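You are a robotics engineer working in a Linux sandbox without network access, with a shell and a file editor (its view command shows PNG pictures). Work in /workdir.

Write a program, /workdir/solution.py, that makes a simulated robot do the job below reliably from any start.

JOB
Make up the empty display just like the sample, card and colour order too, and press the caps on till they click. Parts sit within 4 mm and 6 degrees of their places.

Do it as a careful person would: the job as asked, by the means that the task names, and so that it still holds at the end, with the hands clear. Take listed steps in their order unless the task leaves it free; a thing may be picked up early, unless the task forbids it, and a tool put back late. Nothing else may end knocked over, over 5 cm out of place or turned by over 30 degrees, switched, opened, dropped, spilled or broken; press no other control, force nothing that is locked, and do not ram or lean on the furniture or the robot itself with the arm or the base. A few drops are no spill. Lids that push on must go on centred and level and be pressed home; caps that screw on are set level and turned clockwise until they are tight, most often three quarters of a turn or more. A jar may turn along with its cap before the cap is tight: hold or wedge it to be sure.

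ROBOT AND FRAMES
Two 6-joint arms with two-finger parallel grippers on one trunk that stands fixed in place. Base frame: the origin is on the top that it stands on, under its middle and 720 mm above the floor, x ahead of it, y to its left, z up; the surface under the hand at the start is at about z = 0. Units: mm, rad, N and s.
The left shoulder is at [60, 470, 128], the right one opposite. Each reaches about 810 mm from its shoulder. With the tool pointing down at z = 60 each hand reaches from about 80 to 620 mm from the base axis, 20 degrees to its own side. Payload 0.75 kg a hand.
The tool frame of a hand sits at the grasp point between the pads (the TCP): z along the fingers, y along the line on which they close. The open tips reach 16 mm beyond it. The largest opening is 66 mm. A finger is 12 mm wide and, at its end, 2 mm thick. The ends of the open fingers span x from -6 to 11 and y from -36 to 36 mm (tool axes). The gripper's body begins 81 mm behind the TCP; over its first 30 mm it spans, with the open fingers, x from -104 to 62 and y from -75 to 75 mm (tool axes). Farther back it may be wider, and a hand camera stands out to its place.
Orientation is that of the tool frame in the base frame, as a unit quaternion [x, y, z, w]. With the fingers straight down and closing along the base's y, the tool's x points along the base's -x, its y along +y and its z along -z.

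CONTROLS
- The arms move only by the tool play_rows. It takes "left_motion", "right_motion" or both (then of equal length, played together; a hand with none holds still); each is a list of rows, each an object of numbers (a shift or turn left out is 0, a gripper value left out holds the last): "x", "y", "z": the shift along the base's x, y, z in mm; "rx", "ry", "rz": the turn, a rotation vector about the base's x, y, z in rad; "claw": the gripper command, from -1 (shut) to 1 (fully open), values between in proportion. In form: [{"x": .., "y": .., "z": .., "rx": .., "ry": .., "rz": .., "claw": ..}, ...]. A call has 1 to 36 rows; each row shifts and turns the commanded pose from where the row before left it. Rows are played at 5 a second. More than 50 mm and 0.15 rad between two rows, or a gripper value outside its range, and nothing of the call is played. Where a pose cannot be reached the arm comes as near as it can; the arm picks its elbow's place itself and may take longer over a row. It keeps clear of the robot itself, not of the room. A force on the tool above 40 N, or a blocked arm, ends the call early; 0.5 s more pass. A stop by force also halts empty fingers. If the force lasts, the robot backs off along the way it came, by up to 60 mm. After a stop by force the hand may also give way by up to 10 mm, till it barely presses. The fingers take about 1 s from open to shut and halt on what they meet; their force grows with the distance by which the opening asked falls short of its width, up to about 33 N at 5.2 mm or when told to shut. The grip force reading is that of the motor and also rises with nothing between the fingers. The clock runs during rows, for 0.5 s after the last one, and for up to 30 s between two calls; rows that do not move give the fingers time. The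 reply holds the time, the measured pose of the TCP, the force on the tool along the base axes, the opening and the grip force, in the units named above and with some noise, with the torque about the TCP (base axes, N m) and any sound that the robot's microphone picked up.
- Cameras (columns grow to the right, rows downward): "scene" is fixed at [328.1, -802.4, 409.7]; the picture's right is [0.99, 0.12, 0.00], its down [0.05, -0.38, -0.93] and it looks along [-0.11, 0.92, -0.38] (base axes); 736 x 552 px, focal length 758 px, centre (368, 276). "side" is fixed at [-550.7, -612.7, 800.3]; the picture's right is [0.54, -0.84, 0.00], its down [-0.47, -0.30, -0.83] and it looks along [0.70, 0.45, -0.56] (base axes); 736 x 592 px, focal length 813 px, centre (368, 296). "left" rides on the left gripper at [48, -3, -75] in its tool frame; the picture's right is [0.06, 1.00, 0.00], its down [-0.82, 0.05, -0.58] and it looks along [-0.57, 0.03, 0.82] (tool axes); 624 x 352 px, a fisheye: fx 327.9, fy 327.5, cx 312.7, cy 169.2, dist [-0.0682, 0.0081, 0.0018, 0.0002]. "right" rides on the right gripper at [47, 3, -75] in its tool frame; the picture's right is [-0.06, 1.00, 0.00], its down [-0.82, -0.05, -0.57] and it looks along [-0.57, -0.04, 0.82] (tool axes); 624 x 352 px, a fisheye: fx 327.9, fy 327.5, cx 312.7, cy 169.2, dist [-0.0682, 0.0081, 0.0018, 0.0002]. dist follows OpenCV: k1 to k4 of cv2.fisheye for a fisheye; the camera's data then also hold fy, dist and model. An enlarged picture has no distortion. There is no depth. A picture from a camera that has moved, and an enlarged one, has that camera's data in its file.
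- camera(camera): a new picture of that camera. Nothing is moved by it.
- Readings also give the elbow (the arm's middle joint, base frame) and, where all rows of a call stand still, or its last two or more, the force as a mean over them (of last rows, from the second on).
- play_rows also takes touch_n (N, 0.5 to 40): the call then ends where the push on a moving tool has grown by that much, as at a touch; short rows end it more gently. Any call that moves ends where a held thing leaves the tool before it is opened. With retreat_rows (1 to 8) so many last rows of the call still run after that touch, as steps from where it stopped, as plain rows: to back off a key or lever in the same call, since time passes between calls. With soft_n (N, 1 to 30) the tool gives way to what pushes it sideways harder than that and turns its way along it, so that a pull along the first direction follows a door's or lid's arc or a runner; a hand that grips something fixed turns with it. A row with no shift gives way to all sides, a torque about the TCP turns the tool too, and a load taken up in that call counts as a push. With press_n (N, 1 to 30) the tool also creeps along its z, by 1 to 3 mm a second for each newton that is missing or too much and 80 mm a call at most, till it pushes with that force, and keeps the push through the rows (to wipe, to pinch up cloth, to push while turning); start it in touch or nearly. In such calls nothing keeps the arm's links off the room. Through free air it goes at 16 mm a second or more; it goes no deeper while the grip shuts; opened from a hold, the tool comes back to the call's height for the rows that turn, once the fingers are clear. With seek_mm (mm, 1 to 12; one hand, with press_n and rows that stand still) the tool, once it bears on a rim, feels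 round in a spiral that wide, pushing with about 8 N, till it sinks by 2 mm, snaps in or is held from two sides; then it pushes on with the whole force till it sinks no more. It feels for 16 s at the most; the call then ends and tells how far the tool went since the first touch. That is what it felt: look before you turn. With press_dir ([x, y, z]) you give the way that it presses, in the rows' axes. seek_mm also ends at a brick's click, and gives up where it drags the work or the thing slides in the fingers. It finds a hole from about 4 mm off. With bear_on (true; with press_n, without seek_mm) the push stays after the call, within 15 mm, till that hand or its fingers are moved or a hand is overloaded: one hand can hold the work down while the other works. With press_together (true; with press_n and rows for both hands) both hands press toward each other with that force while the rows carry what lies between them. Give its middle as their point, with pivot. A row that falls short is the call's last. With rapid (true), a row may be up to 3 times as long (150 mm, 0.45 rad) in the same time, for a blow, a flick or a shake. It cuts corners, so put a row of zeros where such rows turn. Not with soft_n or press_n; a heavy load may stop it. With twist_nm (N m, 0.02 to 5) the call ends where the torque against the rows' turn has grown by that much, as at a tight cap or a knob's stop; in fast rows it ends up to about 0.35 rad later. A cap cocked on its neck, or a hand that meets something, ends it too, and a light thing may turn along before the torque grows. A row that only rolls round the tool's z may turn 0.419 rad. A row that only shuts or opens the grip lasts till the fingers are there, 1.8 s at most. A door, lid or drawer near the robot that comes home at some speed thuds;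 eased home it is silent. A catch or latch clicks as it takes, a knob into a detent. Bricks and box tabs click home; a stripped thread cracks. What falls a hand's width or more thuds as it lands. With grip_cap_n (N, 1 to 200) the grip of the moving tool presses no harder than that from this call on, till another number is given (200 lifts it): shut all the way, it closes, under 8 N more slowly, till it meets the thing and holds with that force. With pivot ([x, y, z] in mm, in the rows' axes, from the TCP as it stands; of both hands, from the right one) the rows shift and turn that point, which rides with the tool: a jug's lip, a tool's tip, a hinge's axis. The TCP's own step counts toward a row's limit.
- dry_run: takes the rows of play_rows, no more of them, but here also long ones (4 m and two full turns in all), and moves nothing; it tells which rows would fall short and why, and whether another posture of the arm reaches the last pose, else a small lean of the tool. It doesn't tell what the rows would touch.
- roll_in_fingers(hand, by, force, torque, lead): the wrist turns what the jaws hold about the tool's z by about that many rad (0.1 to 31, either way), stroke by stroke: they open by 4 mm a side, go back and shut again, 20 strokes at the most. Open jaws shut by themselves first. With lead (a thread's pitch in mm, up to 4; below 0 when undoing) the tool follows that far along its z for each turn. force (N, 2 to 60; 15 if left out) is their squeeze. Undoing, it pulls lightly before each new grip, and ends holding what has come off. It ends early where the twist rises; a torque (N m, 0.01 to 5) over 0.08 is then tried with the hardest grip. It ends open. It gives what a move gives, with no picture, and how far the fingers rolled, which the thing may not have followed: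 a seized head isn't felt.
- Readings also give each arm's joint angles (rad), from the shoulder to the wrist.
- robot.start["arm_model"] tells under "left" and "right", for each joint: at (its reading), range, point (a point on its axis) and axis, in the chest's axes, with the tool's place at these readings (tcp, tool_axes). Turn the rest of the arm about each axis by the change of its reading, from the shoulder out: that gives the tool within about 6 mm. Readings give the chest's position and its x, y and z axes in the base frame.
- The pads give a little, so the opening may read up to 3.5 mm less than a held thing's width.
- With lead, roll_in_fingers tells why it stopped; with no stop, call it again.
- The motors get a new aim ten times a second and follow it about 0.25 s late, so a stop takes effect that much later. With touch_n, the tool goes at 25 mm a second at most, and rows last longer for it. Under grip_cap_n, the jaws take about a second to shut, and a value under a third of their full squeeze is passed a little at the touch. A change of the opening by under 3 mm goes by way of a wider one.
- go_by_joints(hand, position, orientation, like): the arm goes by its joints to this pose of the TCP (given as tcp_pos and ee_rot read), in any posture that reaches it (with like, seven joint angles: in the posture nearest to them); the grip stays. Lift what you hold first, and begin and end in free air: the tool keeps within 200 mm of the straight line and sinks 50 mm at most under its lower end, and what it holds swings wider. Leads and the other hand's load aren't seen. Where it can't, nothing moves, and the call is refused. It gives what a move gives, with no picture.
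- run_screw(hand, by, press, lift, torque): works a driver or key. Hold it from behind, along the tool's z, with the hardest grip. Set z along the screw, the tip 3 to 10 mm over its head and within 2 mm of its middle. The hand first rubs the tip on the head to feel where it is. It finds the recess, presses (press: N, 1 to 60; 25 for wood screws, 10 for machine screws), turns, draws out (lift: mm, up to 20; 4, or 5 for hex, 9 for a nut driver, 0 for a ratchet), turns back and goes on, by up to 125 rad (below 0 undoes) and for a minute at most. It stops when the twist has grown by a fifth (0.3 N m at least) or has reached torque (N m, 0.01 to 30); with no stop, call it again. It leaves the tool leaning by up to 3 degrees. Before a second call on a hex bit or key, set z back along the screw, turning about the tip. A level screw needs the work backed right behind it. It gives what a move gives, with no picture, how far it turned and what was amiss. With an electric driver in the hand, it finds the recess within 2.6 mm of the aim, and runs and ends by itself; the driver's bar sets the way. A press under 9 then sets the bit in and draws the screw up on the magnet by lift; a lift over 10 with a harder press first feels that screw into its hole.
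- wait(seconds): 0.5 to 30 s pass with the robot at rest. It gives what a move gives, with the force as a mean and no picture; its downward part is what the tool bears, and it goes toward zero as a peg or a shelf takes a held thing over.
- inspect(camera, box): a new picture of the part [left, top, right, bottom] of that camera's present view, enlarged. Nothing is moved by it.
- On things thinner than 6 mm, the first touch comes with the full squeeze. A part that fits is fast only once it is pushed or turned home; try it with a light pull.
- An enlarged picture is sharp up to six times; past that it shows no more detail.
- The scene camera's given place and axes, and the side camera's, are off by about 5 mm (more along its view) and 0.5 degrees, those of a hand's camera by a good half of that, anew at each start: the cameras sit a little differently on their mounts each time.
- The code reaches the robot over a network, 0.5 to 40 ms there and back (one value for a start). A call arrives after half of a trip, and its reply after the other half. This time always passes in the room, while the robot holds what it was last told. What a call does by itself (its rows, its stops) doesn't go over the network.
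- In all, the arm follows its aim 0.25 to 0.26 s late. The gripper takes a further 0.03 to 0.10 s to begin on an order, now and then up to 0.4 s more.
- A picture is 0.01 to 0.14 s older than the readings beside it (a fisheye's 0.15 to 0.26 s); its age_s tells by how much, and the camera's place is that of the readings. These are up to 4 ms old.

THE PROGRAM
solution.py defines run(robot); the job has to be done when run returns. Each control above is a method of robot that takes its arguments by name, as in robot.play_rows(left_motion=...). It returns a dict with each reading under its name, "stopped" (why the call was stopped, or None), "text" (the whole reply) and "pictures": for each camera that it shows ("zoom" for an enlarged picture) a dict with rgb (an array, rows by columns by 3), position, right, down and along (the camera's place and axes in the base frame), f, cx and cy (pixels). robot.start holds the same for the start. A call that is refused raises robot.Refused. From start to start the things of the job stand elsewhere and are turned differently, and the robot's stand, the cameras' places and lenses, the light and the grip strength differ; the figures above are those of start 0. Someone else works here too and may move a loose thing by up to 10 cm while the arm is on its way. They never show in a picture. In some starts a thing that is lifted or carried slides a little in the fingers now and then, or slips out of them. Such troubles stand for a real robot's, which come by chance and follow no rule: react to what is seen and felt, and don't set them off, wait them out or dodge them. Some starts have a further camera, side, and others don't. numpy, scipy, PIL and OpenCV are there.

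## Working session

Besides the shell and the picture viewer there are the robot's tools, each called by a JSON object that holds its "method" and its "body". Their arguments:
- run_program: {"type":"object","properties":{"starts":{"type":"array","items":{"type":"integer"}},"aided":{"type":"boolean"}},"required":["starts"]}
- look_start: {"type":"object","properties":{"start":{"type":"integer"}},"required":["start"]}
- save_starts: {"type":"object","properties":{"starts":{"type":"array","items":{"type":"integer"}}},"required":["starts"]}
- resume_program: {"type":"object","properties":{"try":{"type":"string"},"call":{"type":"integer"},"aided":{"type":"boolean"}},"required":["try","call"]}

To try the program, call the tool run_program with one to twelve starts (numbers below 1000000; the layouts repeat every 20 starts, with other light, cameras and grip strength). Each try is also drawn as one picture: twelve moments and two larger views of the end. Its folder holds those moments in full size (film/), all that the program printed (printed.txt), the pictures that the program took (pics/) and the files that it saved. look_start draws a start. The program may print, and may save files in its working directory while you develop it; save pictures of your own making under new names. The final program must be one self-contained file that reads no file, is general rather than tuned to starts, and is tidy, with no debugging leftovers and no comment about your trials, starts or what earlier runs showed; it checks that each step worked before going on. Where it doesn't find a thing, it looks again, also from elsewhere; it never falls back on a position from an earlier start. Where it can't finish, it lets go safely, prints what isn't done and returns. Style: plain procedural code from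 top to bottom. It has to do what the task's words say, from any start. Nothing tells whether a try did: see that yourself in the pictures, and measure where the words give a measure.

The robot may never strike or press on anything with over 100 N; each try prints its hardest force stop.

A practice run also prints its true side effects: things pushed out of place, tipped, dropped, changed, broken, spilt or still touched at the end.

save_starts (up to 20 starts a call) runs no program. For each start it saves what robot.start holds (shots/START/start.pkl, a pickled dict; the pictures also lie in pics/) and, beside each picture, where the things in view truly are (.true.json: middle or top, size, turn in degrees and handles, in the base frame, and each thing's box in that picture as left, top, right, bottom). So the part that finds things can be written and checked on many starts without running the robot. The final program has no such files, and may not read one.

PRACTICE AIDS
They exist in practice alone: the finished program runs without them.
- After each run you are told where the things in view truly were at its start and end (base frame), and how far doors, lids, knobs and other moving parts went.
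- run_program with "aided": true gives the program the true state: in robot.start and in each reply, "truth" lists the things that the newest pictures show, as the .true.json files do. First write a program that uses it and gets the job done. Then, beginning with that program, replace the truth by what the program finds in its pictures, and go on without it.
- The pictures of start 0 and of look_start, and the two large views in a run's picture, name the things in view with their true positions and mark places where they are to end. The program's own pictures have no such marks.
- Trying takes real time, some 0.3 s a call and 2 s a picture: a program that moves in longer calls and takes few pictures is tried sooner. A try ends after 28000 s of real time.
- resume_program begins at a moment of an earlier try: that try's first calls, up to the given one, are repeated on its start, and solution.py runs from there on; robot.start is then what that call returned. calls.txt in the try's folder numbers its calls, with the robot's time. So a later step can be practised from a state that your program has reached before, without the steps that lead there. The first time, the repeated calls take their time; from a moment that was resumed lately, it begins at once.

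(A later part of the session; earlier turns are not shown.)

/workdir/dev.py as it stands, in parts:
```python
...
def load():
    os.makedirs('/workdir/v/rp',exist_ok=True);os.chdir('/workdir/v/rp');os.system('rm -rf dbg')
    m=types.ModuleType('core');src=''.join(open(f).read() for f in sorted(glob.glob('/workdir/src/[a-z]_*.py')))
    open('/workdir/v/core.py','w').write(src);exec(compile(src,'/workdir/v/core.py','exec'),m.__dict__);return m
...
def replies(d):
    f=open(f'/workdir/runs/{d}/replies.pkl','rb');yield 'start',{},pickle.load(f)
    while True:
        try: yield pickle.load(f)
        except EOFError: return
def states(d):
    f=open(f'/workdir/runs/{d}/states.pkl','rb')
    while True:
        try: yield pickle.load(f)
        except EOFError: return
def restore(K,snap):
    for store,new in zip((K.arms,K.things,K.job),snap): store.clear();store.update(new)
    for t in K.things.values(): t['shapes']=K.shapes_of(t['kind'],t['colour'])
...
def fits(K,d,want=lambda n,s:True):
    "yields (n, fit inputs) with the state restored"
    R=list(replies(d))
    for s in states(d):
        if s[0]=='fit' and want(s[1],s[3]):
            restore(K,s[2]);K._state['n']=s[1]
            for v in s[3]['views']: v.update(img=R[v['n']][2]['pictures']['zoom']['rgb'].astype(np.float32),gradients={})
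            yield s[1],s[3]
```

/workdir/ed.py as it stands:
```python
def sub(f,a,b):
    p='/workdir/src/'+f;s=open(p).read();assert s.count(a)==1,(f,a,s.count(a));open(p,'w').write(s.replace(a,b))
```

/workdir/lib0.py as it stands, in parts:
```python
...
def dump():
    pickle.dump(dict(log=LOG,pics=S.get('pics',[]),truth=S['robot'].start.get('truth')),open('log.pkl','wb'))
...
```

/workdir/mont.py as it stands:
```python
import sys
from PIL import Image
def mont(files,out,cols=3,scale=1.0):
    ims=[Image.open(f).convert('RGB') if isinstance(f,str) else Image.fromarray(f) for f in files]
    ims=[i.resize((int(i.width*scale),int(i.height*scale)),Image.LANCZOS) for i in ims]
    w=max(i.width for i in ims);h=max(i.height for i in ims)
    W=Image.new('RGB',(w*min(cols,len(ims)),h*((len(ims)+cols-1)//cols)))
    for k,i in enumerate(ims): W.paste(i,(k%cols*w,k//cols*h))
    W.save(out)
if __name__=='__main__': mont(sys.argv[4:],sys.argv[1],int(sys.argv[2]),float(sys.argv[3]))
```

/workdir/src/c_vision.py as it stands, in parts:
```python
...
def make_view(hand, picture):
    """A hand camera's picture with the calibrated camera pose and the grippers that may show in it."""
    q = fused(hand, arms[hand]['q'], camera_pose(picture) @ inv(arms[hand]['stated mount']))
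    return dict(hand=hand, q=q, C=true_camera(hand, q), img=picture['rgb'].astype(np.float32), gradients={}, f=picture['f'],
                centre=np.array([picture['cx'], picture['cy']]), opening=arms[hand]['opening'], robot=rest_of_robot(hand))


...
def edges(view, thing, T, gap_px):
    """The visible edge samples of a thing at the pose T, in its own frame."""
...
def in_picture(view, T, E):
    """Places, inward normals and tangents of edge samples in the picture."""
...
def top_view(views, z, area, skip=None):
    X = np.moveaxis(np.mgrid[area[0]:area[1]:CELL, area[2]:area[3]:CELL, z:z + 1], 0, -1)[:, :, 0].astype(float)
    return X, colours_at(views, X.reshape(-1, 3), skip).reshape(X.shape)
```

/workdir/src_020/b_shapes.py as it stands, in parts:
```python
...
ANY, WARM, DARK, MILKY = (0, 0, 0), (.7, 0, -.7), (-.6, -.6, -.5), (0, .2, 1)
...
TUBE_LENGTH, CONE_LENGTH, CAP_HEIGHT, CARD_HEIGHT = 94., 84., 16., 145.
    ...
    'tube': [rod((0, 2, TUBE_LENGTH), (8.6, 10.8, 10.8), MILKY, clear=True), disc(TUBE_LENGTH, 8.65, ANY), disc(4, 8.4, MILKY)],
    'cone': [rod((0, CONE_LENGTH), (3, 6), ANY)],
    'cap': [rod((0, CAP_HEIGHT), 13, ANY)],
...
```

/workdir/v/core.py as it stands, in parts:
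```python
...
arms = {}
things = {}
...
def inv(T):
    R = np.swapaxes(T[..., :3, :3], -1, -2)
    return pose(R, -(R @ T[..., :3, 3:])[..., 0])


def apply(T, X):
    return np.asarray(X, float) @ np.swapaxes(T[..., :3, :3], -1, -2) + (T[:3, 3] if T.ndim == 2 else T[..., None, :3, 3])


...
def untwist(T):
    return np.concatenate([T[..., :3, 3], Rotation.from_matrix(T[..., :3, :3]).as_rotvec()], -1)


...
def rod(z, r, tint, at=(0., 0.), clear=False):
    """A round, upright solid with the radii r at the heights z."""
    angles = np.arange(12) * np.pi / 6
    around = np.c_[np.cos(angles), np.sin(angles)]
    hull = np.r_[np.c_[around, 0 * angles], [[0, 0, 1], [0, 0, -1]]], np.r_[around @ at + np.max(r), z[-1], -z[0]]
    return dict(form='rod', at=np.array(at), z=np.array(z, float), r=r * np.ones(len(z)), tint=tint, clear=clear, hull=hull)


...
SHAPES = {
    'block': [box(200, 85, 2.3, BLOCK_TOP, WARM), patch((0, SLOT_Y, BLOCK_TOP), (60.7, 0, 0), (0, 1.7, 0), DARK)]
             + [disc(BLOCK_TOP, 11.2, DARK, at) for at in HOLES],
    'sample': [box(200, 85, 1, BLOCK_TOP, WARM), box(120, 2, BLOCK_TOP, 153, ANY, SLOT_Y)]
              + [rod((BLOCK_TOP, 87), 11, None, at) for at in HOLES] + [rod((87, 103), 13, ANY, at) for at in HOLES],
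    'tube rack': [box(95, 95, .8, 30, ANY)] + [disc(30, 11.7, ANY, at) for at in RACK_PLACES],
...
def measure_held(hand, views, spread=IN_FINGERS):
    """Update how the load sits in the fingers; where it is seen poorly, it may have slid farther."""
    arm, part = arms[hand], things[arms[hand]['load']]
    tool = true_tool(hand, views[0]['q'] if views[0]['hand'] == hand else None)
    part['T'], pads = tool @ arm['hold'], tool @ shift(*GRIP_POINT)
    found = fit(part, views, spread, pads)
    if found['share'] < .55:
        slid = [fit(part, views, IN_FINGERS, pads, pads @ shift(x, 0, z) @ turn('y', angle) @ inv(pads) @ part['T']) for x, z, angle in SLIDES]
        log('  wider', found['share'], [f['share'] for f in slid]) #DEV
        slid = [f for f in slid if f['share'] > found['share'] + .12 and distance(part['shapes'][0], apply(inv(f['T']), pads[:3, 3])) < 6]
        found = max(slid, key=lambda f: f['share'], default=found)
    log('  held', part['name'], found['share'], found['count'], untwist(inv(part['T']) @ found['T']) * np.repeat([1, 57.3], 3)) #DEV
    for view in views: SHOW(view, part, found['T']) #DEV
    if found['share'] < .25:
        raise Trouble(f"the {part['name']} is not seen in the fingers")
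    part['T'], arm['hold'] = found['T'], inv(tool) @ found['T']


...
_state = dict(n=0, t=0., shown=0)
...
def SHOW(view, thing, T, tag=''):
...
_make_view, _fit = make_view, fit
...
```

```bash
cd /workdir && export OMP_NUM_THREADS=1 OPENBLAS_NUM_THREADS=1; python3 - <<'E'
from ed import sub
sub('h_plan.py', '''    if found['share'] < .55:
''', '''    if found['share'] < (.85 if part['kind'] == 'card' else .7):
''')
E
python3 t23.py c tube,cone,cap,card 2; cat > t24.py <<'E'
import pickle,sys,numpy as np
np.set_printoptions(precision=1,suppress=True,linewidth=200)
for r in pickle.load(open(f'v/bench_{sys.argv[1]}.pkl','rb')):
    A=r[4]*np.repeat([1,57.3],3);D=A[1:]-A[0]
    if (np.hypot(D[:,0],D[:,1])>3).any() or (abs(D[:,2])>4).any(): print(r[:3],A[0],*D[:,[0,1,2,3,4]])
E
python3 t24.py c
```

```text
tube 128 plain: lat [0.9 1.7 2.2] >4: 0 z>6: 0 trouble 0 | slid: lat>3: 0.004 lat>6: 0.004 z>4: 0.035 trouble 0.000
     []
cone 128 plain: lat [0.8 1.8 2.5] >4: 0 z>6: 1 trouble 0 | slid: lat>3: 0.012 lat>6: 0.004 z>4: 0.043 trouble 0.000
     [('21s29', 322, 1.4)]
cap 127 plain: lat [0.6 1.3 1.7] >4: 0 z>6: 0 trouble 0 | slid: lat>3: 0.000 lat>6: 0.000 z>4: 0.000 trouble 0.000
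     []
card 32 plain: lat [1.5 3.  3.2] >4: 0 z>6: 0 trouble 0 | slid: lat>3: 0.125 lat>6: 0.047 z>4: 0.094 trouble 0.000
     []
time 116
('017_start1', 90, 'tube 2') [ 1.2 -0.9 -0.4 -0.6 -0.5 -0. ] [-0.5 -0.  -5.9 -0.2 -1.8] [-0.5  0.  -6.2 -0.2 -1.9]
('017_start1', 243, 'pink cone') [-2.   1.5  1.   0.6  0.7 -0. ] [ 0.7 -0.7 -2.4 -2.6 -3.4] [ 0.5 -0.7 -6.4 -1.9 -2.4]
('017_start1', 501, 'card') [-0.3  1.1  0.6  0.5 -0.6  0.2] [-0.  -0.   0.  -0.1  0. ] [-0.5 -3.4  0.8 -1.4  0.1]
('017_start3', 260, 'tube 4') [ 0.9  1.1  1.5 -0.  -0.2 -0. ] [-0.1  0.1 -0.1  0.   0. ] [-0.5 -0.1 -4.5 -0.8  0.5]
('017_start5', 467, 'card') [2.2 2.1 1.6 0.6 0.2 0. ] [-0.1 -0.5  6.3 -0.2  0.2] [ -0.   -0.1 -10.5  -0.1  -0. ]
('017_start8', 187, 'tube 4') [ 0.3 -0.1  1.  -0.2 -0.3 -0. ] [-0.1  0.1 -4.7  0.4  0.1] [ 0.  0.  0.  0. -0.]
('018_start11', 54, 'tube 1') [-1.2  1.   1.3  0.7 -0.1 -0. ] [-0.1 -0.  -0.1 -0.   0.1] [ 0.3 -0.6 -8.2 -1.2  0.2]
('018_start14', 211, 'brown cone') [-2.   0.7  1.7  0.5  1.2  0. ] [ 0.3 -0.1  4.1 -0.2 -0.3] [-0.  -0.1 -0.  -0.  -0. ]
('018_start16', 203, 'brown cone') [-0.7 -0.1  1.9 -0.  -0.3  0. ] [ 0.5  0.  -4.2 -0.  -0.8] [-0.3 -0.4  0.3 -0.2  0.7]
('018_start17', 320, 'pink cone') [ 0.5 -0.6  0.4  0.2  0.1  0. ] [ 0.3 -0.5 -5.2  0.4  0.5] [-2.   3.7  2.3  1.7  1.2]
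('018_start22', 250, 'white cone') [-0.   0.5  0.4  0.6 -0.6  0. ] [-0.1 -0.1 -3.6 -0.6  0.9] [-0.2 -0.3 -4.1 -0.7  1.1]
('018_start9', 171, 'tube 4') [ 0.3 -0.9  2.   0.   0.   0. ] [-1.1  0.4 -1.  -0.3 -0.1] [ 0.8 -0.3 -8.8 -0.1 -0.3]
('021_start21', 55, 'tube 1') [-1.1  0.3 -1.2  0.  -0.2 -0. ] [ 0.1  0.  -0.2 -0.  -0.2] [ 0.3 -0.   4.2  0.  -0.7]
('021_start21', 476, 'card') [-0.8  0.8 -1.1  0.3 -0.9 -0. ] [ 0.  0. -0.  0.  0.] [ 6.1  2.3 -3.4  0.1 -0.4]
('021_start23', 55, 'tube 1') [ 0.3 -0.5  0.2  0.3 -0.1  0. ] [-0.5 -1.1 15.1 -0.5  0.3] [ 0.1  2.9  1.   1.8 -0.1]
('021_start23', 201, 'brown cone') [-0.1  0.5  1.6  0.1 -0.1  0. ] [-4.9 -3.5 -2.9 -2.6  3.9] [ 1.5  1.1  1.   0.8 -1.2]
('021_start24', 222, 'pink cone') [-0.2  0.4  1.8  0.1  0.1  0. ] [-0.1 -0.3  1.3 -0.1  0.1] [-0.1 -0.4 -5.1 -0.1  0.4]
('021_start25', 475, 'card') [ 1.1 -0.9  1.  -0.   0.3  0. ] [ 0.2  0.1 -2.3 -0.   0. ] [-3.4 -2.4 -7.9 -1.2  1.5]
('021_start26', 265, 'white cone') [ 1.1 -0.2  0.7 -0.1 -0.2 -0. ] [ 0.3  0.1 -4.4 -0.1 -0.6] [-0.2 -0.2  0.2 -0.1  0.1]
('021_start26', 450, 'card') [-1.6 -0.6  1.2 -0.2 -0.6 -0.7] [-8.1  2.7 -6.5  1.2  5.8] [-3.5  0.9  2.3  0.5  4. ]
('021_start29', 234, 'brown cone') [ 1.9  0.7  1.4  0.5 -0.5 -0. ] [-1.4 -1.  -0.1 -0.7  0.9] [-0.2  0.  -4.1  0.5 -0.4]
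('021_start29', 485, 'card') [-1.4 -1.7 -4.  -0.9  0.4  0. ] [-3.1 -1.9  3.  -0.7  1.1] [ 4.7  2.7 -7.   1.2 -1.9]
('021_start30', 253, 'pink cone') [ 0.1  0.1  0.8  0.5 -0.2 -0. ] [ 0.1 -0.2  4.1  0.  -0. ] [ 0.1  0.   5.2  0.8 -0.2]
('021_start32', 54, 'tube 1') [-0.7 -0.7  1.5 -0.5 -0.4  0. ] [ 0.6  1.1 -1.6  0.8  0.4] [ 0.1 -0.1 -4.1  0.1  0.5]
('021_start32', 93, 'tube 2') [-1.  -1.5 -1.2 -1.   0.1  0. ] [-0.1  0.1  2.4  0.1  0.4] [ 6.6 -0.9 -0.6 -0.6 -4. ]
('021_start32', 215, 'brown cone') [-0.5  0.7  0.3  0.5  0.   0. ] [ 2.3  2.   2.7  1.9 -1.7] [-0.  -0.  -0.   0.3 -0.3]
('021_start32', 242, 'pink cone') [-0.7  0.2  0.7  0.2  0.3  0. ] [ 1.   0.7 -3.6 -0.1 -0.2] [ 0.7  0.5 -4.3 -0.3  0.2]
('021_start32', 465, 'card') [ 0.8  1.3  0.8  0.4  0.7 -0.2] [ 5.1 -4.  -4.7 -1.3 -1.7] [-2.1  1.5  1.8 -0.4 -0.1]Traceback (most recent call last):
  File "<stdin>", line 2, in <module>
  File "/workdir/ed.py", line 2, in sub
    p='/workdir/src/'+f;s=open(p).read();assert s.count(a)==1,(f,a,s.count(a));open(p,'w').write(s.replace(a,b))
                                                ^^^^^^^^^^^^^
AssertionError: ('h_plan.py', "    if found['share'] < .55:\n", 0)
```

```bash
cd /workdir && export OMP_NUM_THREADS=1 OPENBLAS_NUM_THREADS=1; python3 - <<'E'
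from ed import sub
sub('i_work.py', '''    if found['share'] < .55:
''', '''    if found['share'] < (.9 if part['kind'] == 'card' else .7):
''')
E
python3 t23.py c tube,cone,cap,card 2;python3 t24.py c | grep card
```

```text
tube 128 plain: lat [0.9 1.7 2.2] >4: 0 z>6: 0 trouble 0 | slid: lat>3: 0.004 lat>6: 0.004 z>4: 0.031 trouble 0.000
     []
cone 128 plain: lat [0.8 1.8 2.5] >4: 0 z>6: 4 trouble 0 | slid: lat>3: 0.004 lat>6: 0.004 z>4: 0.031 trouble 0.000
     [('18s17', 376, 0.3), ('18s9', 365, 1.2), ('21s29', 322, 1.4), ('21s30', 253, 0.2)]
cap 127 plain: lat [0.6 1.3 1.8] >4: 0 z>6: 0 trouble 0 | slid: lat>3: 0.000 lat>6: 0.000 z>4: 0.000 trouble 0.000
     []
card 32 plain: lat [1.6 3.  3.2] >4: 0 z>6: 0 trouble 0 | slid: lat>3: 0.094 lat>6: 0.047 z>4: 0.062 trouble 0.000
     []
time 217
('021_start21', 476, 'card') [-0.8  0.8 -1.1  0.3 -0.9 -0. ] [ 0.  0. -0.  0.  0.] [ 6.1  2.3 -3.4  0.1 -0.4]
('021_start26', 450, 'card') [-1.6 -0.6  1.2 -0.2 -0.6 -0.7] [-8.1  2.7 -6.5  1.2  5.8] [ 4.  -1.6  2.4 -0.4 -0.9]
('021_start29', 485, 'card') [-1.4 -1.7 -4.  -0.9  0.4  0. ] [ 4.   2.3 -6.   1.  -1.6] [ 4.7  2.7 -7.   1.2 -1.9]
('021_start32', 465, 'card') [ 0.8  1.3  0.8  0.4  0.7 -0.2] [ 5.1 -4.  -4.7 -1.3 -1.7] [-0.3  0.1  0.1  0.   0.4]
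```

```bash
cd /workdir && export OMP_NUM_THREADS=1 OPENBLAS_NUM_THREADS=1; cat > t25.py <<'E'
"show held fits: t25.py run:n ..."
from dev import *
K=load();K.fit=K._fit;SHOW=K.SHOW;K.SHOW=lambda *a,**k:None;K.log=print
for a in sys.argv[1:]:
    d0,n0=a.split(':')
    for d,n,k,snap,s in pickle.load(open(f'/workdir/v/held/{d0}.pkl','rb')):
        if n!=int(n0): continue
        for v in s['views']: v.update(img=v['img'].astype(np.float32),gradients={})
        restore(K,snap);th=K.things[s['name']];T0=th['T'];K._state['n']=n
        print(a,len(s['views']),K.arms[th['on']]['opening']);K.measure_held(th['on'],s['views'],s['spread'])
        v=s['views'][-1];SHOW(v,th,T0,'start');SHOW(v,th,th['T'],'fit')
E
python3 t25.py 018_start17:376 018_start9:365 021_start29:322 021_start30:253; python3 mont.py v/m.jpg 4 0.8 v/rp/dbg/*
```

```text
018_start17:376 2 9.7
  wider 0.5980392156862745 [np.float64(0.5980392156862745), np.float64(0.7676767676767676), np.float64(0.5192307692307693), np.float64(0.3269230769230769), np.float64(0.7835051546391752), np.float64(0.4803921568627451), np.float64(0.7575757575757576)]
  held green cone 0.7835051546391752 97 [-0.08 -0.28  6.24 -0.44 -0.57  0.  ]
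018_start9:365 2 10.0
  wider 0.5892857142857143 [np.float64(0.5892857142857143), np.float64(0.5625), np.float64(0.6068376068376068), np.float64(0.6666666666666666), np.float64(0.7168141592920354), np.float64(0.6228070175438597), np.float64(0.6086956521739131)]
  held pink cone 0.7168141592920354 113 [ 0.11  1.22  6.71  0.68 -1.23 -0.01]
021_start29:322 2 10.3
  wider 0.4423076923076923 [np.float64(0.4423076923076923), np.float64(0.6336633663366337), np.float64(0.3523809523809524), np.float64(0.34285714285714286), np.float64(0.6831683168316832), np.float64(0.2523364485981308), np.float64(0.6568627450980392)]
  held green cone 0.6831683168316832 101 [ 0.51  1.3   6.5   0.75 -1.98  0.  ]
021_start30:253 1 9.7
  wider 0.5833333333333334 [np.float64(0.5833333333333334), np.float64(0.825), np.float64(0.3888888888888889), np.float64(0.43333333333333335), np.float64(0.8481012658227848), np.float64(0.6219512195121951), np.float64(0.16091954022988506)]
  held pink cone 0.8481012658227848 79 [ 0.19  0.13  6.    1.26 -0.36 -0.  ]
```

View /workdir/v/m.jpg

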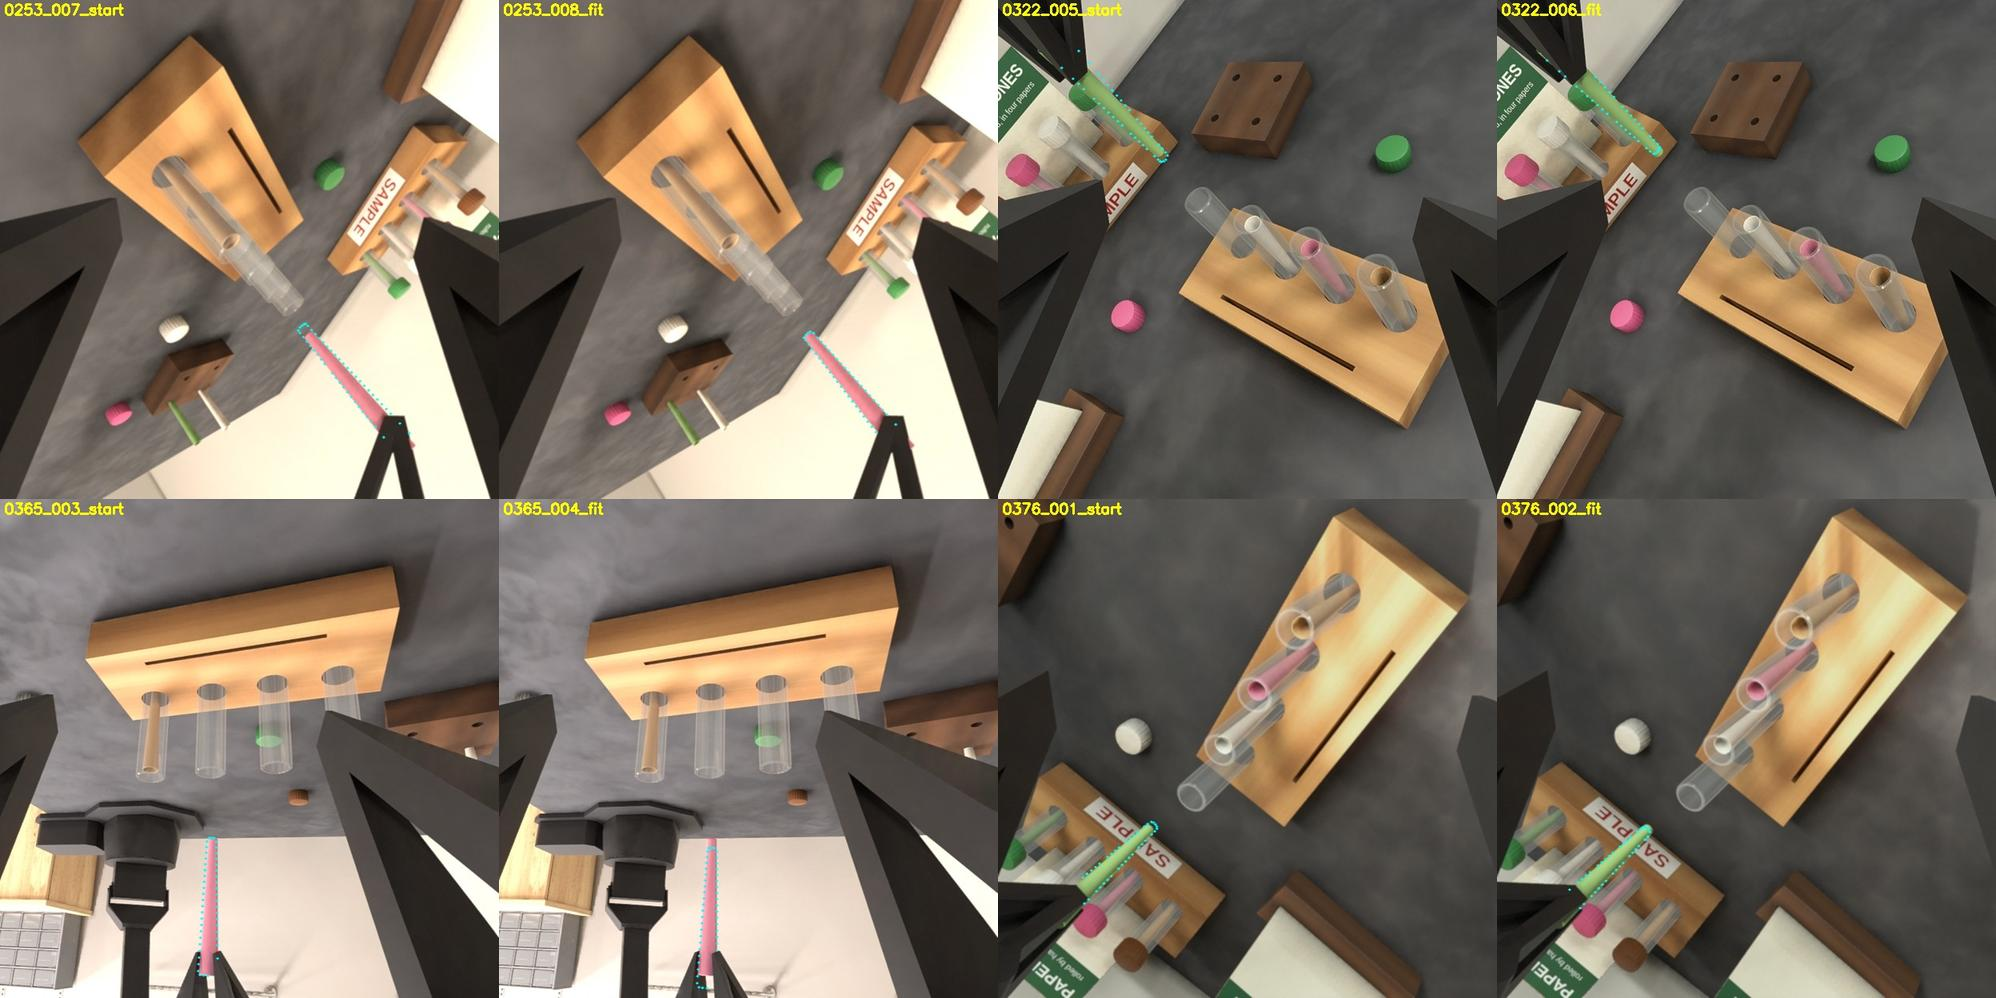

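```bash
cd /workdir && export OMP_NUM_THREADS=1 OPENBLAS_NUM_THREADS=1; python3 - <<'E'
import json,glob
f=sorted(glob.glob('shots/*/pics/*scene*.true.json'))[0]
d=json.load(open(f))
for t in (d if isinstance(d,list) else d.get('things',d)):
    if 'cone' in str(t)[:80]: print(t)
E
cat > t26.py <<'E'
from dev import *
import multiprocessing as mp,copy
cv2.setNumThreads(1)
K=load()
P=[(3,6,84),(2.5,6,84),(2.5,5.5,84),(2,5.5,84),(3,5.5,84),(2.2,5.2,84),(2.7,5.7,84)]
def one(f):
    res=[]
    for d,n,k,snap,s in pickle.load(open(f,'rb')):
        if 'cone' not in s['name'] or k: continue
        for v in s['views']: v.update(img=v['img'].astype(np.float32),gradients={})
        row=[]
        for r0,r1,L in P:
            K.SHAPES['cone']=[K.rod((0,L),(r0,r1),K.ANY)];restore(K,copy.deepcopy(snap));th=K.things[s['name']]
            r=K._fit(th,s['views'],s['spread'],s['frame']);row.append((r['share'],K.untwist(K.inv(th['T'])@r['T'])[2]))
        res.append(row)
    return res
with mp.get_context('fork').Pool(2) as Q: A=np.array(sum(Q.map(one,sorted(glob.glob('/workdir/v/held/*.pkl'))[::2],1),[]))
for k,p in enumerate(P): print(p,A[:,k,0].mean().round(3),np.percentile(A[:,k,1],[10,50,90]))
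E
python3 t26.py
```

```text
{'name': 'brown cone', 'centre': [347.0, -237.0, 48.0], 'size': [12.0, 12.0, 84.0], 'yaw': -88.0, 'tilt': 0, 'foot_top_z': [6.0, 90.0], 'box': [458, 369, 473, 438]}
{'name': 'pink cone', 'centre': [297.0, -239.0, 48.0], 'size': [12.0, 12.0, 84.0], 'yaw': -88.0, 'tilt': 0, 'foot_top_z': [6.0, 90.0], 'box': [399, 366, 413, 423]}
{'name': 'white cone', 'centre': [349.0, -287.0, 48.0], 'size': [12.0, 12.0, 84.0], 'yaw': -88.0, 'tilt': 0, 'foot_top_z': [6.0, 90.0], 'box': [459, 400, 476, 474]}
{'name': 'green cone', 'centre': [299.0, -289.0, 48.0], 'size': [12.0, 12.0, 84.0], 'yaw': -88.0, 'tilt': 0, 'foot_top_z': [6.0, 90.0], 'box': [396, 397, 411, 471]}
(3, 6, 84) 0.801 [0.22 0.91 1.77]
(2.5, 6, 84) 0.678 [-0.71  0.19  1.24]
(2.5, 5.5, 84) 0.635 [-0.41  0.56  1.54]
(2, 5.5, 84) 0.587 [-0.15  0.5   1.36]
(3, 5.5, 84) 0.788 [-0.11  0.74  1.78]
(2.2, 5.2, 84) 0.588 [-0.39  0.4   1.33]
(2.7, 5.7, 84) 0.716 [-0.59  0.26  1.23]
```

```bash
cd /workdir && export OMP_NUM_THREADS=1 OPENBLAS_NUM_THREADS=1; cat > t27.py <<'E'
"refit all logged fits with the present code and compare"
from dev import *
import multiprocessing as mp,collections
cv2.setNumThreads(1)
K=load()
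def one(d):
    res=[]
    for n,s in fits(K,d,lambda n,s:'held' not in s['by']):
        th=K.things[s['name']];r=K._fit(th,s['views'],s['spread'],s['frame'],s['start']);o=s['res']
        mid=np.array([[0,0,0],[0,0,{'cap':16,'tube':94,'cone':84,'card':140}.get(th['kind'],30)]])
        res.append(((th['colour']+' ' if th['colour'] in('white','brown') else '')+th['kind'],s['by'].split('/')[-1 if 'measure/' in s['by'] else 1],d[1:3]+'s'+d[9:]+':%d'%n,o['share'],r['share'],o['count'],r['count'],np.linalg.norm(K.apply(r['T'],mid)-K.apply(o['T'],mid),axis=1).max()))
    return res
D=[os.path.basename(d) for r in sys.argv[1:] for d in sorted(glob.glob(f'/workdir/runs/{r}_start*'))]
with mp.get_context('fork').Pool(2) as Q: R=sum(Q.map(one,D,1),[])
pickle.dump(R,open('/workdir/v/refit.pkl','wb'))
G=collections.defaultdict(list)
for r in R: G[r[:2]].append(r)
for k,g in sorted(G.items()):
    A=np.array([r[3:] for r in g]);print(k,len(g),'share %.2f>%.2f count %d>%d'%tuple(np.median(A[:,:4],0)),'diff',np.percentile(A[:,4],[50,95]).round(1),
      '| low',' '.join('%.2f>%.2f/%d(%s)'%(r[3],r[4],r[6],r[2]) for r in sorted(g,key=lambda r:r[4])[:3]),'| far',' '.join('%.1f(%s)'%(r[7],r[2]) for r in sorted(g,key=lambda r:-r[7])[:2]),'| n',int(A[:,3].min()))
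E
time python3 t27.py 021
```

```text
('block', '<genexpr>') 10 share 0.96>0.97 count 604>550 diff [0. 0.] | low 0.81>0.81/464(21s31:353) 0.86>0.93/447(21s27:422) 0.96>0.97/549(21s27:460) | far 0.0(21s27:498) 0.0(21s27:422) | n 245
('block', 'display_views') 930 share 0.96>0.97 count 419>363 diff [0.  0.1] | low 0.00>0.00/0(21s26:450) 0.38>0.38/47(21s25:491) 0.38>0.38/60(21s25:480) | far 0.8(21s25:500) 0.6(21s26:416) | n 0
('brown cap', '<genexpr>') 24 share 0.84>0.88 count 108>86 diff [0.1 0.6] | low 0.00>0.00/64(21s31:313) 0.00>0.00/64(21s31:313) 0.65>0.54/68(21s30:327) | far 0.8(21s28:384) 0.6(21s21:305) | n 60
('brown cap', 'is_at') 1 share 0.24>0.26 count 104>88 diff [0.2 0.2] | low 0.24>0.26/88(21s31:353) | far 0.2(21s31:353) | n 88
('brown cap', 'put') 11 share 0.81>0.84 count 207>162 diff [0.1 0.5] | low 0.53>0.48/139(21s30:359) 0.61>0.55/135(21s31:387) 0.63>0.74/168(21s24:331) | far 0.6(21s31:387) 0.4(21s28:410) | n 135
('brown cone', 'is_at') 14 share 0.04>0.13 count 89>64 diff [0.4 4.3] | low 0.00>0.00/61(21s27:273) 0.00>0.00/64(21s27:311) 0.02>0.00/64(21s27:349) | far 4.7(21s27:498) 4.1(21s27:270) | n 59
('brown cone', 'pick') 24 share 0.85>0.74 count 111>44 diff [0.2 0.8] | low 0.54>0.38/34(21s31:199) 0.49>0.42/45(21s31:202) 0.62>0.51/49(21s30:213) | far 0.9(21s30:210) 0.8(21s24:187) | n 31
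('brown cone', 'put') 12 share 0.73>0.71 count 163>91 diff [0.7 1.8] | low 0.24>0.29/84(21s27:229) 0.67>0.52/88(21s31:227) 0.75>0.63/91(21s30:238) | far 2.0(21s24:208) 1.6(21s29:249) | n 77
('cap', '<genexpr>') 50 share 0.83>0.88 count 108>85 diff [0.1 0.8] | low 0.00>0.00/86(21s28:472) 0.00>0.00/86(21s28:472) 0.56>0.58/60(21s25:370) | far 1.0(21s27:647) 0.8(21s25:370) | n 60
('cap', 'is_at') 1 share 0.20>0.24 count 104>85 diff [0.2 0.2] | low 0.20>0.24/85(21s28:512) | far 0.2(21s28:512) | n 85
('cap', 'put') 24 share 0.92>0.93 count 206>162 diff [0.1 0.2] | low 0.52>0.74/137(21s31:425) 0.83>0.88/162(21s27:613) 0.85>0.89/174(21s29:399) | far 0.5(21s31:425) 0.2(21s25:460) | n 119
('card', 'is_at') 1 share 0.96>0.96 count 171>136 diff [0.1 0.1] | low 0.96>0.96/136(21s29:561) | far 0.1(21s29:561) | n 136
('card', 'pick') 24 share 0.89>0.85 count 153>83 diff [0.2 1. ] | low 0.53>0.53/68(21s32:456) 0.97>0.64/83(21s25:466) 0.91>0.66/83(21s27:680) | far 1.1(21s27:680) 1.0(21s29:468) | n 45
('card', 'put') 12 share 0.92>0.95 count 259>181 diff [0.3 2.2] | low 0.76>0.71/181(21s32:554) 0.89>0.83/164(21s30:506) 0.90>0.89/167(21s20:541) | far 4.2(21s29:520) 0.5(21s24:497) | n 144
('cone', 'pick') 48 share 0.83>0.69 count 103>42 diff [0.2 0.7] | low 0.47>0.38/42(21s31:289) 0.42>0.42/36(21s30:299) 0.46>0.46/35(21s24:274) | far 0.9(21s30:240) 0.9(21s26:280) | n 30
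('cone', 'put') 24 share 0.73>0.75 count 162>92 diff [0.6 1.5] | low 0.70>0.57/92(21s27:583) 0.61>0.59/79(21s31:254) 0.59>0.62/95(21s31:310) | far 1.6(21s28:328) 1.5(21s25:335) | n 62
('cone rack', '<genexpr>') 55 share 1.00>1.00 count 125>123 diff [0.  0.2] | low 0.87>0.68/131(21s29:223) 0.70>0.71/142(21s32:287) 0.77>0.73/161(21s23:274) | far 0.7(21s29:223) 0.4(21s27:558) | n 53
('holder', '<genexpr>') 13 share 1.00>1.00 count 88>85 diff [0.  0.5] | low 0.30>0.25/83(21s24:437) 0.92>0.92/115(21s29:468) 0.97>0.97/64(21s23:449) | far 1.2(21s24:437) 0.1(21s20:458) | n 64
('tube', 'measure_at_seat') 143 share 0.74>0.80 count 154>110 diff [0.1 0.7] | low 0.49>0.55/171(21s23:260) 0.51>0.59/61(21s23:356) 0.55>0.61/189(21s23:394) | far 1.2(21s23:356) 1.2(21s21:406) | n 34
('tube', 'pick') 96 share 0.79>0.81 count 177>112 diff [0.1 0.3] | low 0.56>0.60/129(21s30:45) 0.53>0.61/128(21s30:122) 0.58>0.63/130(21s25:45) | far 0.5(21s24:45) 0.4(21s24:85) | n 95
('tube', 'put') 48 share 0.73>0.81 count 305>213 diff [0.1 0.3] | low 0.60>0.60/222(21s31:147) 0.62>0.62/234(21s30:208) 0.55>0.69/220(21s31:196) | far 0.4(21s20:78) 0.3(21s31:115) | n 186
('tube rack', '<genexpr>') 48 share 0.92>0.91 count 325>319 diff [0.  0.1] | low 0.80>0.82/357(21s30:42) 0.84>0.82/358(21s29:131) 0.93>0.84/354(21s30:119) | far 0.2(21s29:42) 0.1(21s30:119) | n 221
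('white cap', '<genexpr>') 26 share 0.82>0.82 count 110>87 diff [0.1 0.5] | low 0.55>0.61/94(21s23:385) 0.57>0.65/99(21s29:405) 0.75>0.65/89(21s31:431) | far 0.5(21s27:618) 0.5(21s28:445) | n 60
('white cap', 'put') 12 share 0.80>0.81 count 212>163 diff [0.1 0.3] | low 0.67>0.68/168(21s27:641) 0.74>0.70/164(21s31:458) 0.68>0.71/169(21s20:420) | far 0.3(21s26:400) 0.3(21s25:430) | n 138
('white cone', 'pick') 24 share 0.87>0.80 count 100>41 diff [0.2 0.6] | low 0.50>0.50/36(21s26:255) 0.84>0.55/53(21s29:284) 0.57>0.57/35(21s24:243) | far 0.8(21s28:333) 0.6(21s27:530) | n 29
('white cone', 'put') 12 share 0.89>0.84 count 165>92 diff [0.3 1.7] | low 0.88>0.68/95(21s27:556) 0.89>0.75/97(21s31:284) 0.85>0.79/102(21s28:353) | far 2.0(21s31:284) 1.5(21s27:556) | n 64
real	2m0.487s
user	3m41.857s
sys	0m10.100s
```

```bash
cd /workdir && export OMP_NUM_THREADS=1 OPENBLAS_NUM_THREADS=1; cat > t28.py <<'E'
"refit and show crops: t28.py name-part run:n ..."
from dev import *
K=load();ims=[]
for a in sys.argv[2:]:
    d,n0=a.split(':')
    for n,s in fits(K,d,lambda n,s:n==int(n0) and s['name'].endswith(sys.argv[1])):
        th=K.things[s['name']];r=K._fit(th,s['views'],s['spread'],s['frame'],s['start'])
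        for v in s['views']:
            E=K.edges(v,th,r['T'],4)
            if not len(E): continue
            uv=K.in_picture(v,r['T'],E)[0];c=(uv.min(0)+uv.max(0))/2;h=np.ptp(uv,axis=0).max()/2+12;z=240/h
            im=cv2.warpAffine(v['img'].astype(np.uint8),np.array([[z,0,240-(c[0]-.5)*z-.5],[0,z,240-(c[1]-.5)*z-.5]]),(480,480),flags=cv2.INTER_CUBIC)
            for u in (uv-c)*z+240: cv2.circle(im,tuple(np.round(u-.5).astype(int).tolist()),2,(0,255,255),-1)
            cv2.putText(im,'%s %.2f'%(a,r['share']),(5,18),0,.6,(255,255,0),2);ims.append(im)
mont(ims,'/workdir/v/m.jpg',4,1.)
E
python3 t28.py cone 021_start31:199 021_start31:202 021_start31:289 021_start30:299 021_start24:274 021_start26:255 021_start29:284 021_start24:243
```

```text
(no output)
```

View /workdir/v/m.jpg

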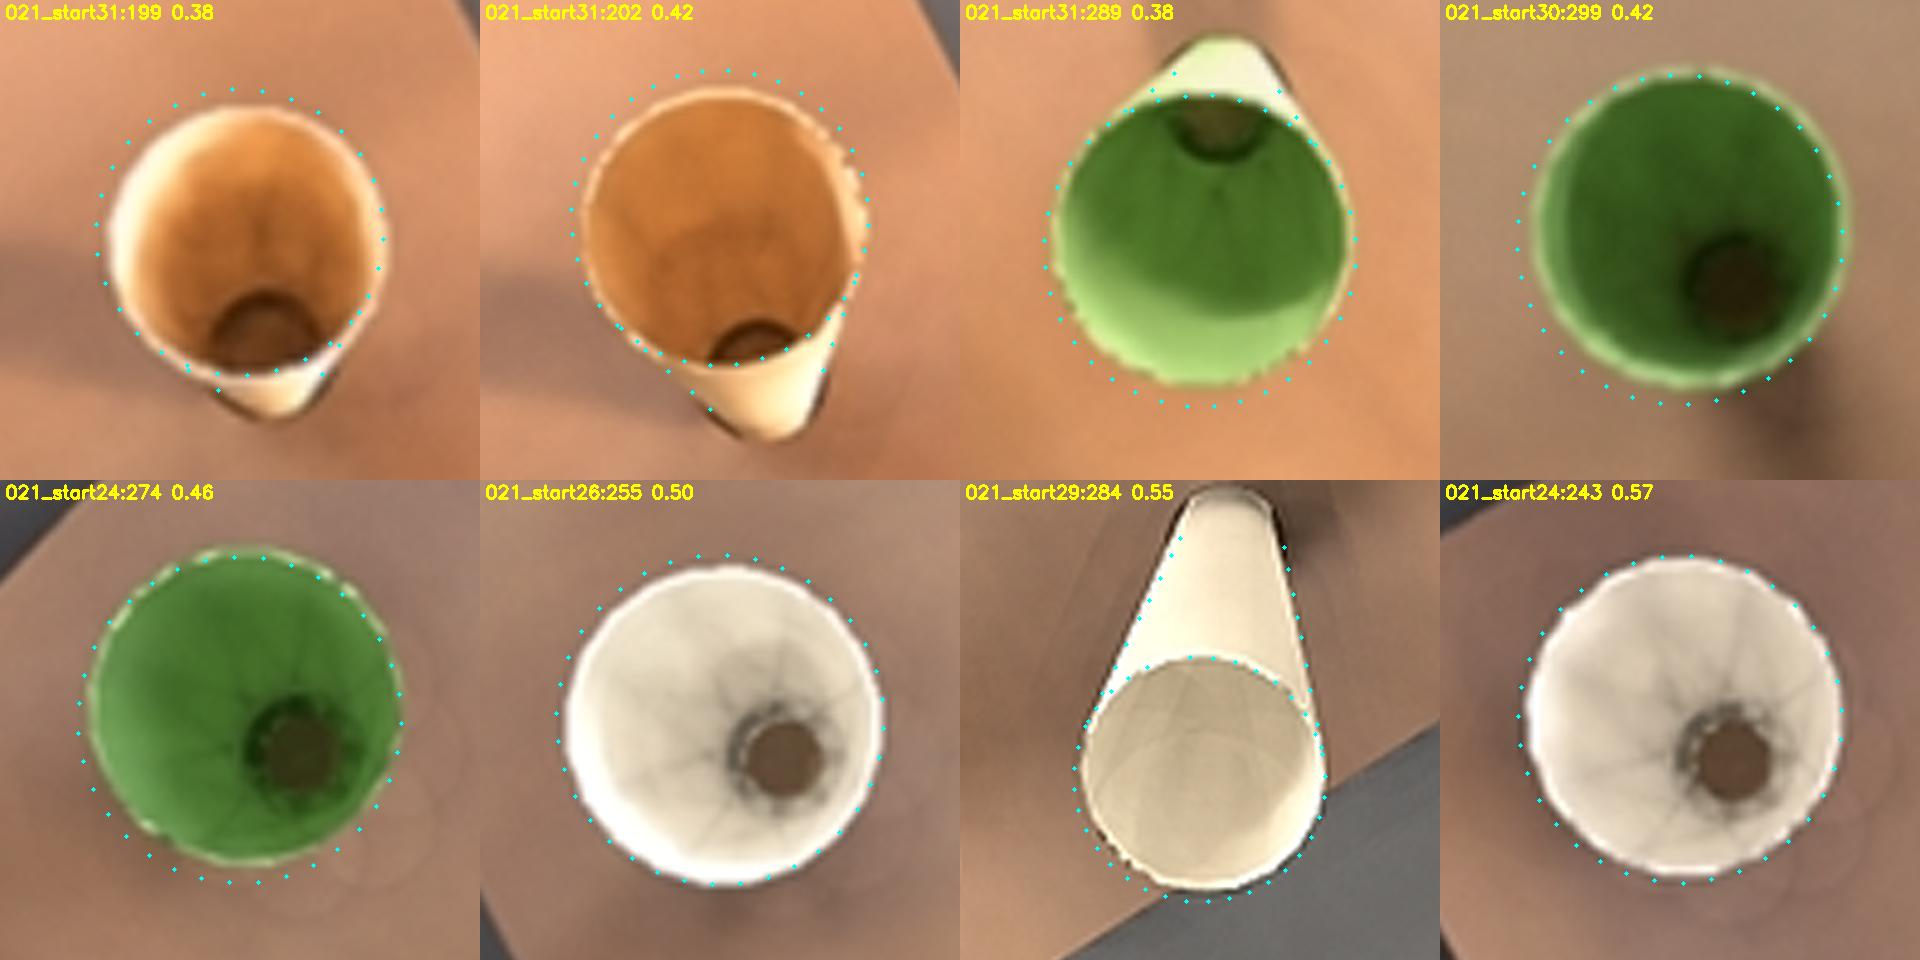

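```bash
cd /workdir && export OMP_NUM_THREADS=1 OPENBLAS_NUM_THREADS=1; python3 - <<'E'
from ed import sub
sub('b_shapes.py', "rod((0, CONE_LENGTH), (3, 6), ANY)", "rod((0, CONE_LENGTH), (3.1, 5.7), ANY)")
E
sed -i 's/^P=.*/P=[(3,6,84),(3.1,5.7,84),(3.3,5.7,84),(3.5,5.7,84),(3.2,5.6,84),(3.2,5.8,84)]/' t26.py; python3 t26.py
sed -i "s/lambda n,s:'held' not in s\['by'\]/lambda n,s:'held' not in s['by'] and os.environ.get('ONLY','') in s['name']/" t27.py; ONLY=cone python3 t27.py 021 | grep -v rack
```

```text
(3, 6, 84) 0.801 [0.22 0.91 1.77]
(3.1, 5.7, 84) 0.822 [-0.2   0.78  1.68]
(3.3, 5.7, 84) 0.806 [0.   0.93 1.92]
(3.5, 5.7, 84) 0.716 [0.19 0.77 1.83]
(3.2, 5.6, 84) 0.828 [0.32 0.98 1.77]
(3.2, 5.8, 84) 0.802 [0.23 0.97 1.91]
('brown cone', 'is_at') 14 share 0.04>0.08 count 89>64 diff [0.2 6.2] | low 0.00>0.00/65(21s27:273) 0.00>0.00/64(21s27:311) 0.02>0.00/63(21s27:349) | far 9.0(21s27:460) 4.6(21s27:270) | n 59
('brown cone', 'pick') 24 share 0.85>0.87 count 111>42 diff [0.3 0.9] | low 0.54>0.55/33(21s31:199) 0.62>0.57/46(21s30:213) 0.60>0.69/42(21s20:206) | far 0.9(21s31:199) 0.9(21s30:213) | n 30
('brown cone', 'put') 12 share 0.73>0.79 count 163>89 diff [0.6 1.4] | low 0.24>0.37/83(21s27:229) 0.67>0.73/85(21s31:227) 0.78>0.76/94(21s20:234) | far 1.6(21s24:208) 1.3(21s29:249) | n 77
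('cone', 'pick') 48 share 0.83>0.92 count 103>41 diff [0.3 0.5] | low 0.51>0.50/40(21s20:236) 0.55>0.60/52(21s20:239) 0.66>0.62/34(21s31:232) | far 0.5(21s31:289) 0.5(21s21:212) | n 28
('cone', 'put') 24 share 0.73>0.82 count 162>90 diff [0.5 1.4] | low 0.61>0.72/76(21s31:254) 0.59>0.75/93(21s31:310) 0.70>0.76/90(21s27:583) | far 1.5(21s31:310) 1.4(21s25:335) | n 60
('white cone', 'pick') 24 share 0.87>0.94 count 100>40 diff [0.3 0.5] | low 1.00>0.57/28(21s30:267) 1.00>0.68/34(21s30:270) 0.88>0.77/52(21s23:249) | far 0.6(21s21:244) 0.6(21s29:284) | n 28
('white cone', 'put') 12 share 0.89>0.92 count 165>91 diff [0.5 1.8] | low 0.92>0.62/65(21s30:294) 0.85>0.84/101(21s28:353) 0.80>0.85/108(21s23:272) | far 2.0(21s27:556) 1.6(21s31:284) | n 65
```

```bash
cd /workdir && export OMP_NUM_THREADS=1 OPENBLAS_NUM_THREADS=1; cat > mkfall.py <<'E'
"views of a recovery survey -> v/fall/NAME.pkl: mkfall.py run first last"
from dev import *
K=load();os.makedirs('/workdir/v/fall',exist_ok=True)
d,a,b=sys.argv[1],int(sys.argv[2]),int(sys.argv[3]);R=list(replies(d));S={s[1]:s[2] for s in states(d) if s[0]=='state'};V=[]
for n in range(a,b+1):
    if R[n][0]=='inspect':
        restore(K,S[n-1]);V.append(K.make_view(R[n][1]['camera'],R[n][2]['pictures']['zoom']))
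print(len(V));pickle.dump((S[b+1],V),open(f'/workdir/v/fall/{d}.pkl','wb'))
E
python3 mkfall.py 021_start27 231 267; for s in 4 10 14; do cp runs/020_start$s/views.pkl v/fall/020_start$s.pkl; done
cat > t29.py <<'E'
from dev import *
K=load();ims=[]
for f in sorted(glob.glob('/workdir/v/fall/*.pkl')):
    snap,V=pickle.load(open(f,'rb'));restore(K,snap);K.things.pop('brown cone',None)
    for v in V: v['gradients']={}
    for z in (7,22,38):
        t=time.time();X,c=K.top_view(V,z,(40,560,-380,300));print(time.time()-t)
        c=np.nan_to_num(c,nan=-1)@np.linalg.inv(np.array([[1 / 3, 1, -.5], [1 / 3, 0, 1], [1 / 3, -1, -.5]]))
        ims.append((np.exp(c)*80).clip(0,255).astype(np.uint8)[::-1,::-1].copy())
mont(ims,'/workdir/v/m.jpg',3,2.8)
E
python3 t29.py
```

```text
14
0.5598490238189697
0.3765270709991455
0.3595082759857178
0.4589197635650635
0.3785672187805176
0.3976938724517822
0.4374399185180664
0.3461799621582031
0.3784956932067871
0.5010931491851807
0.4010353088378906
0.4108467102050781
```

View /workdir/v/m.jpg

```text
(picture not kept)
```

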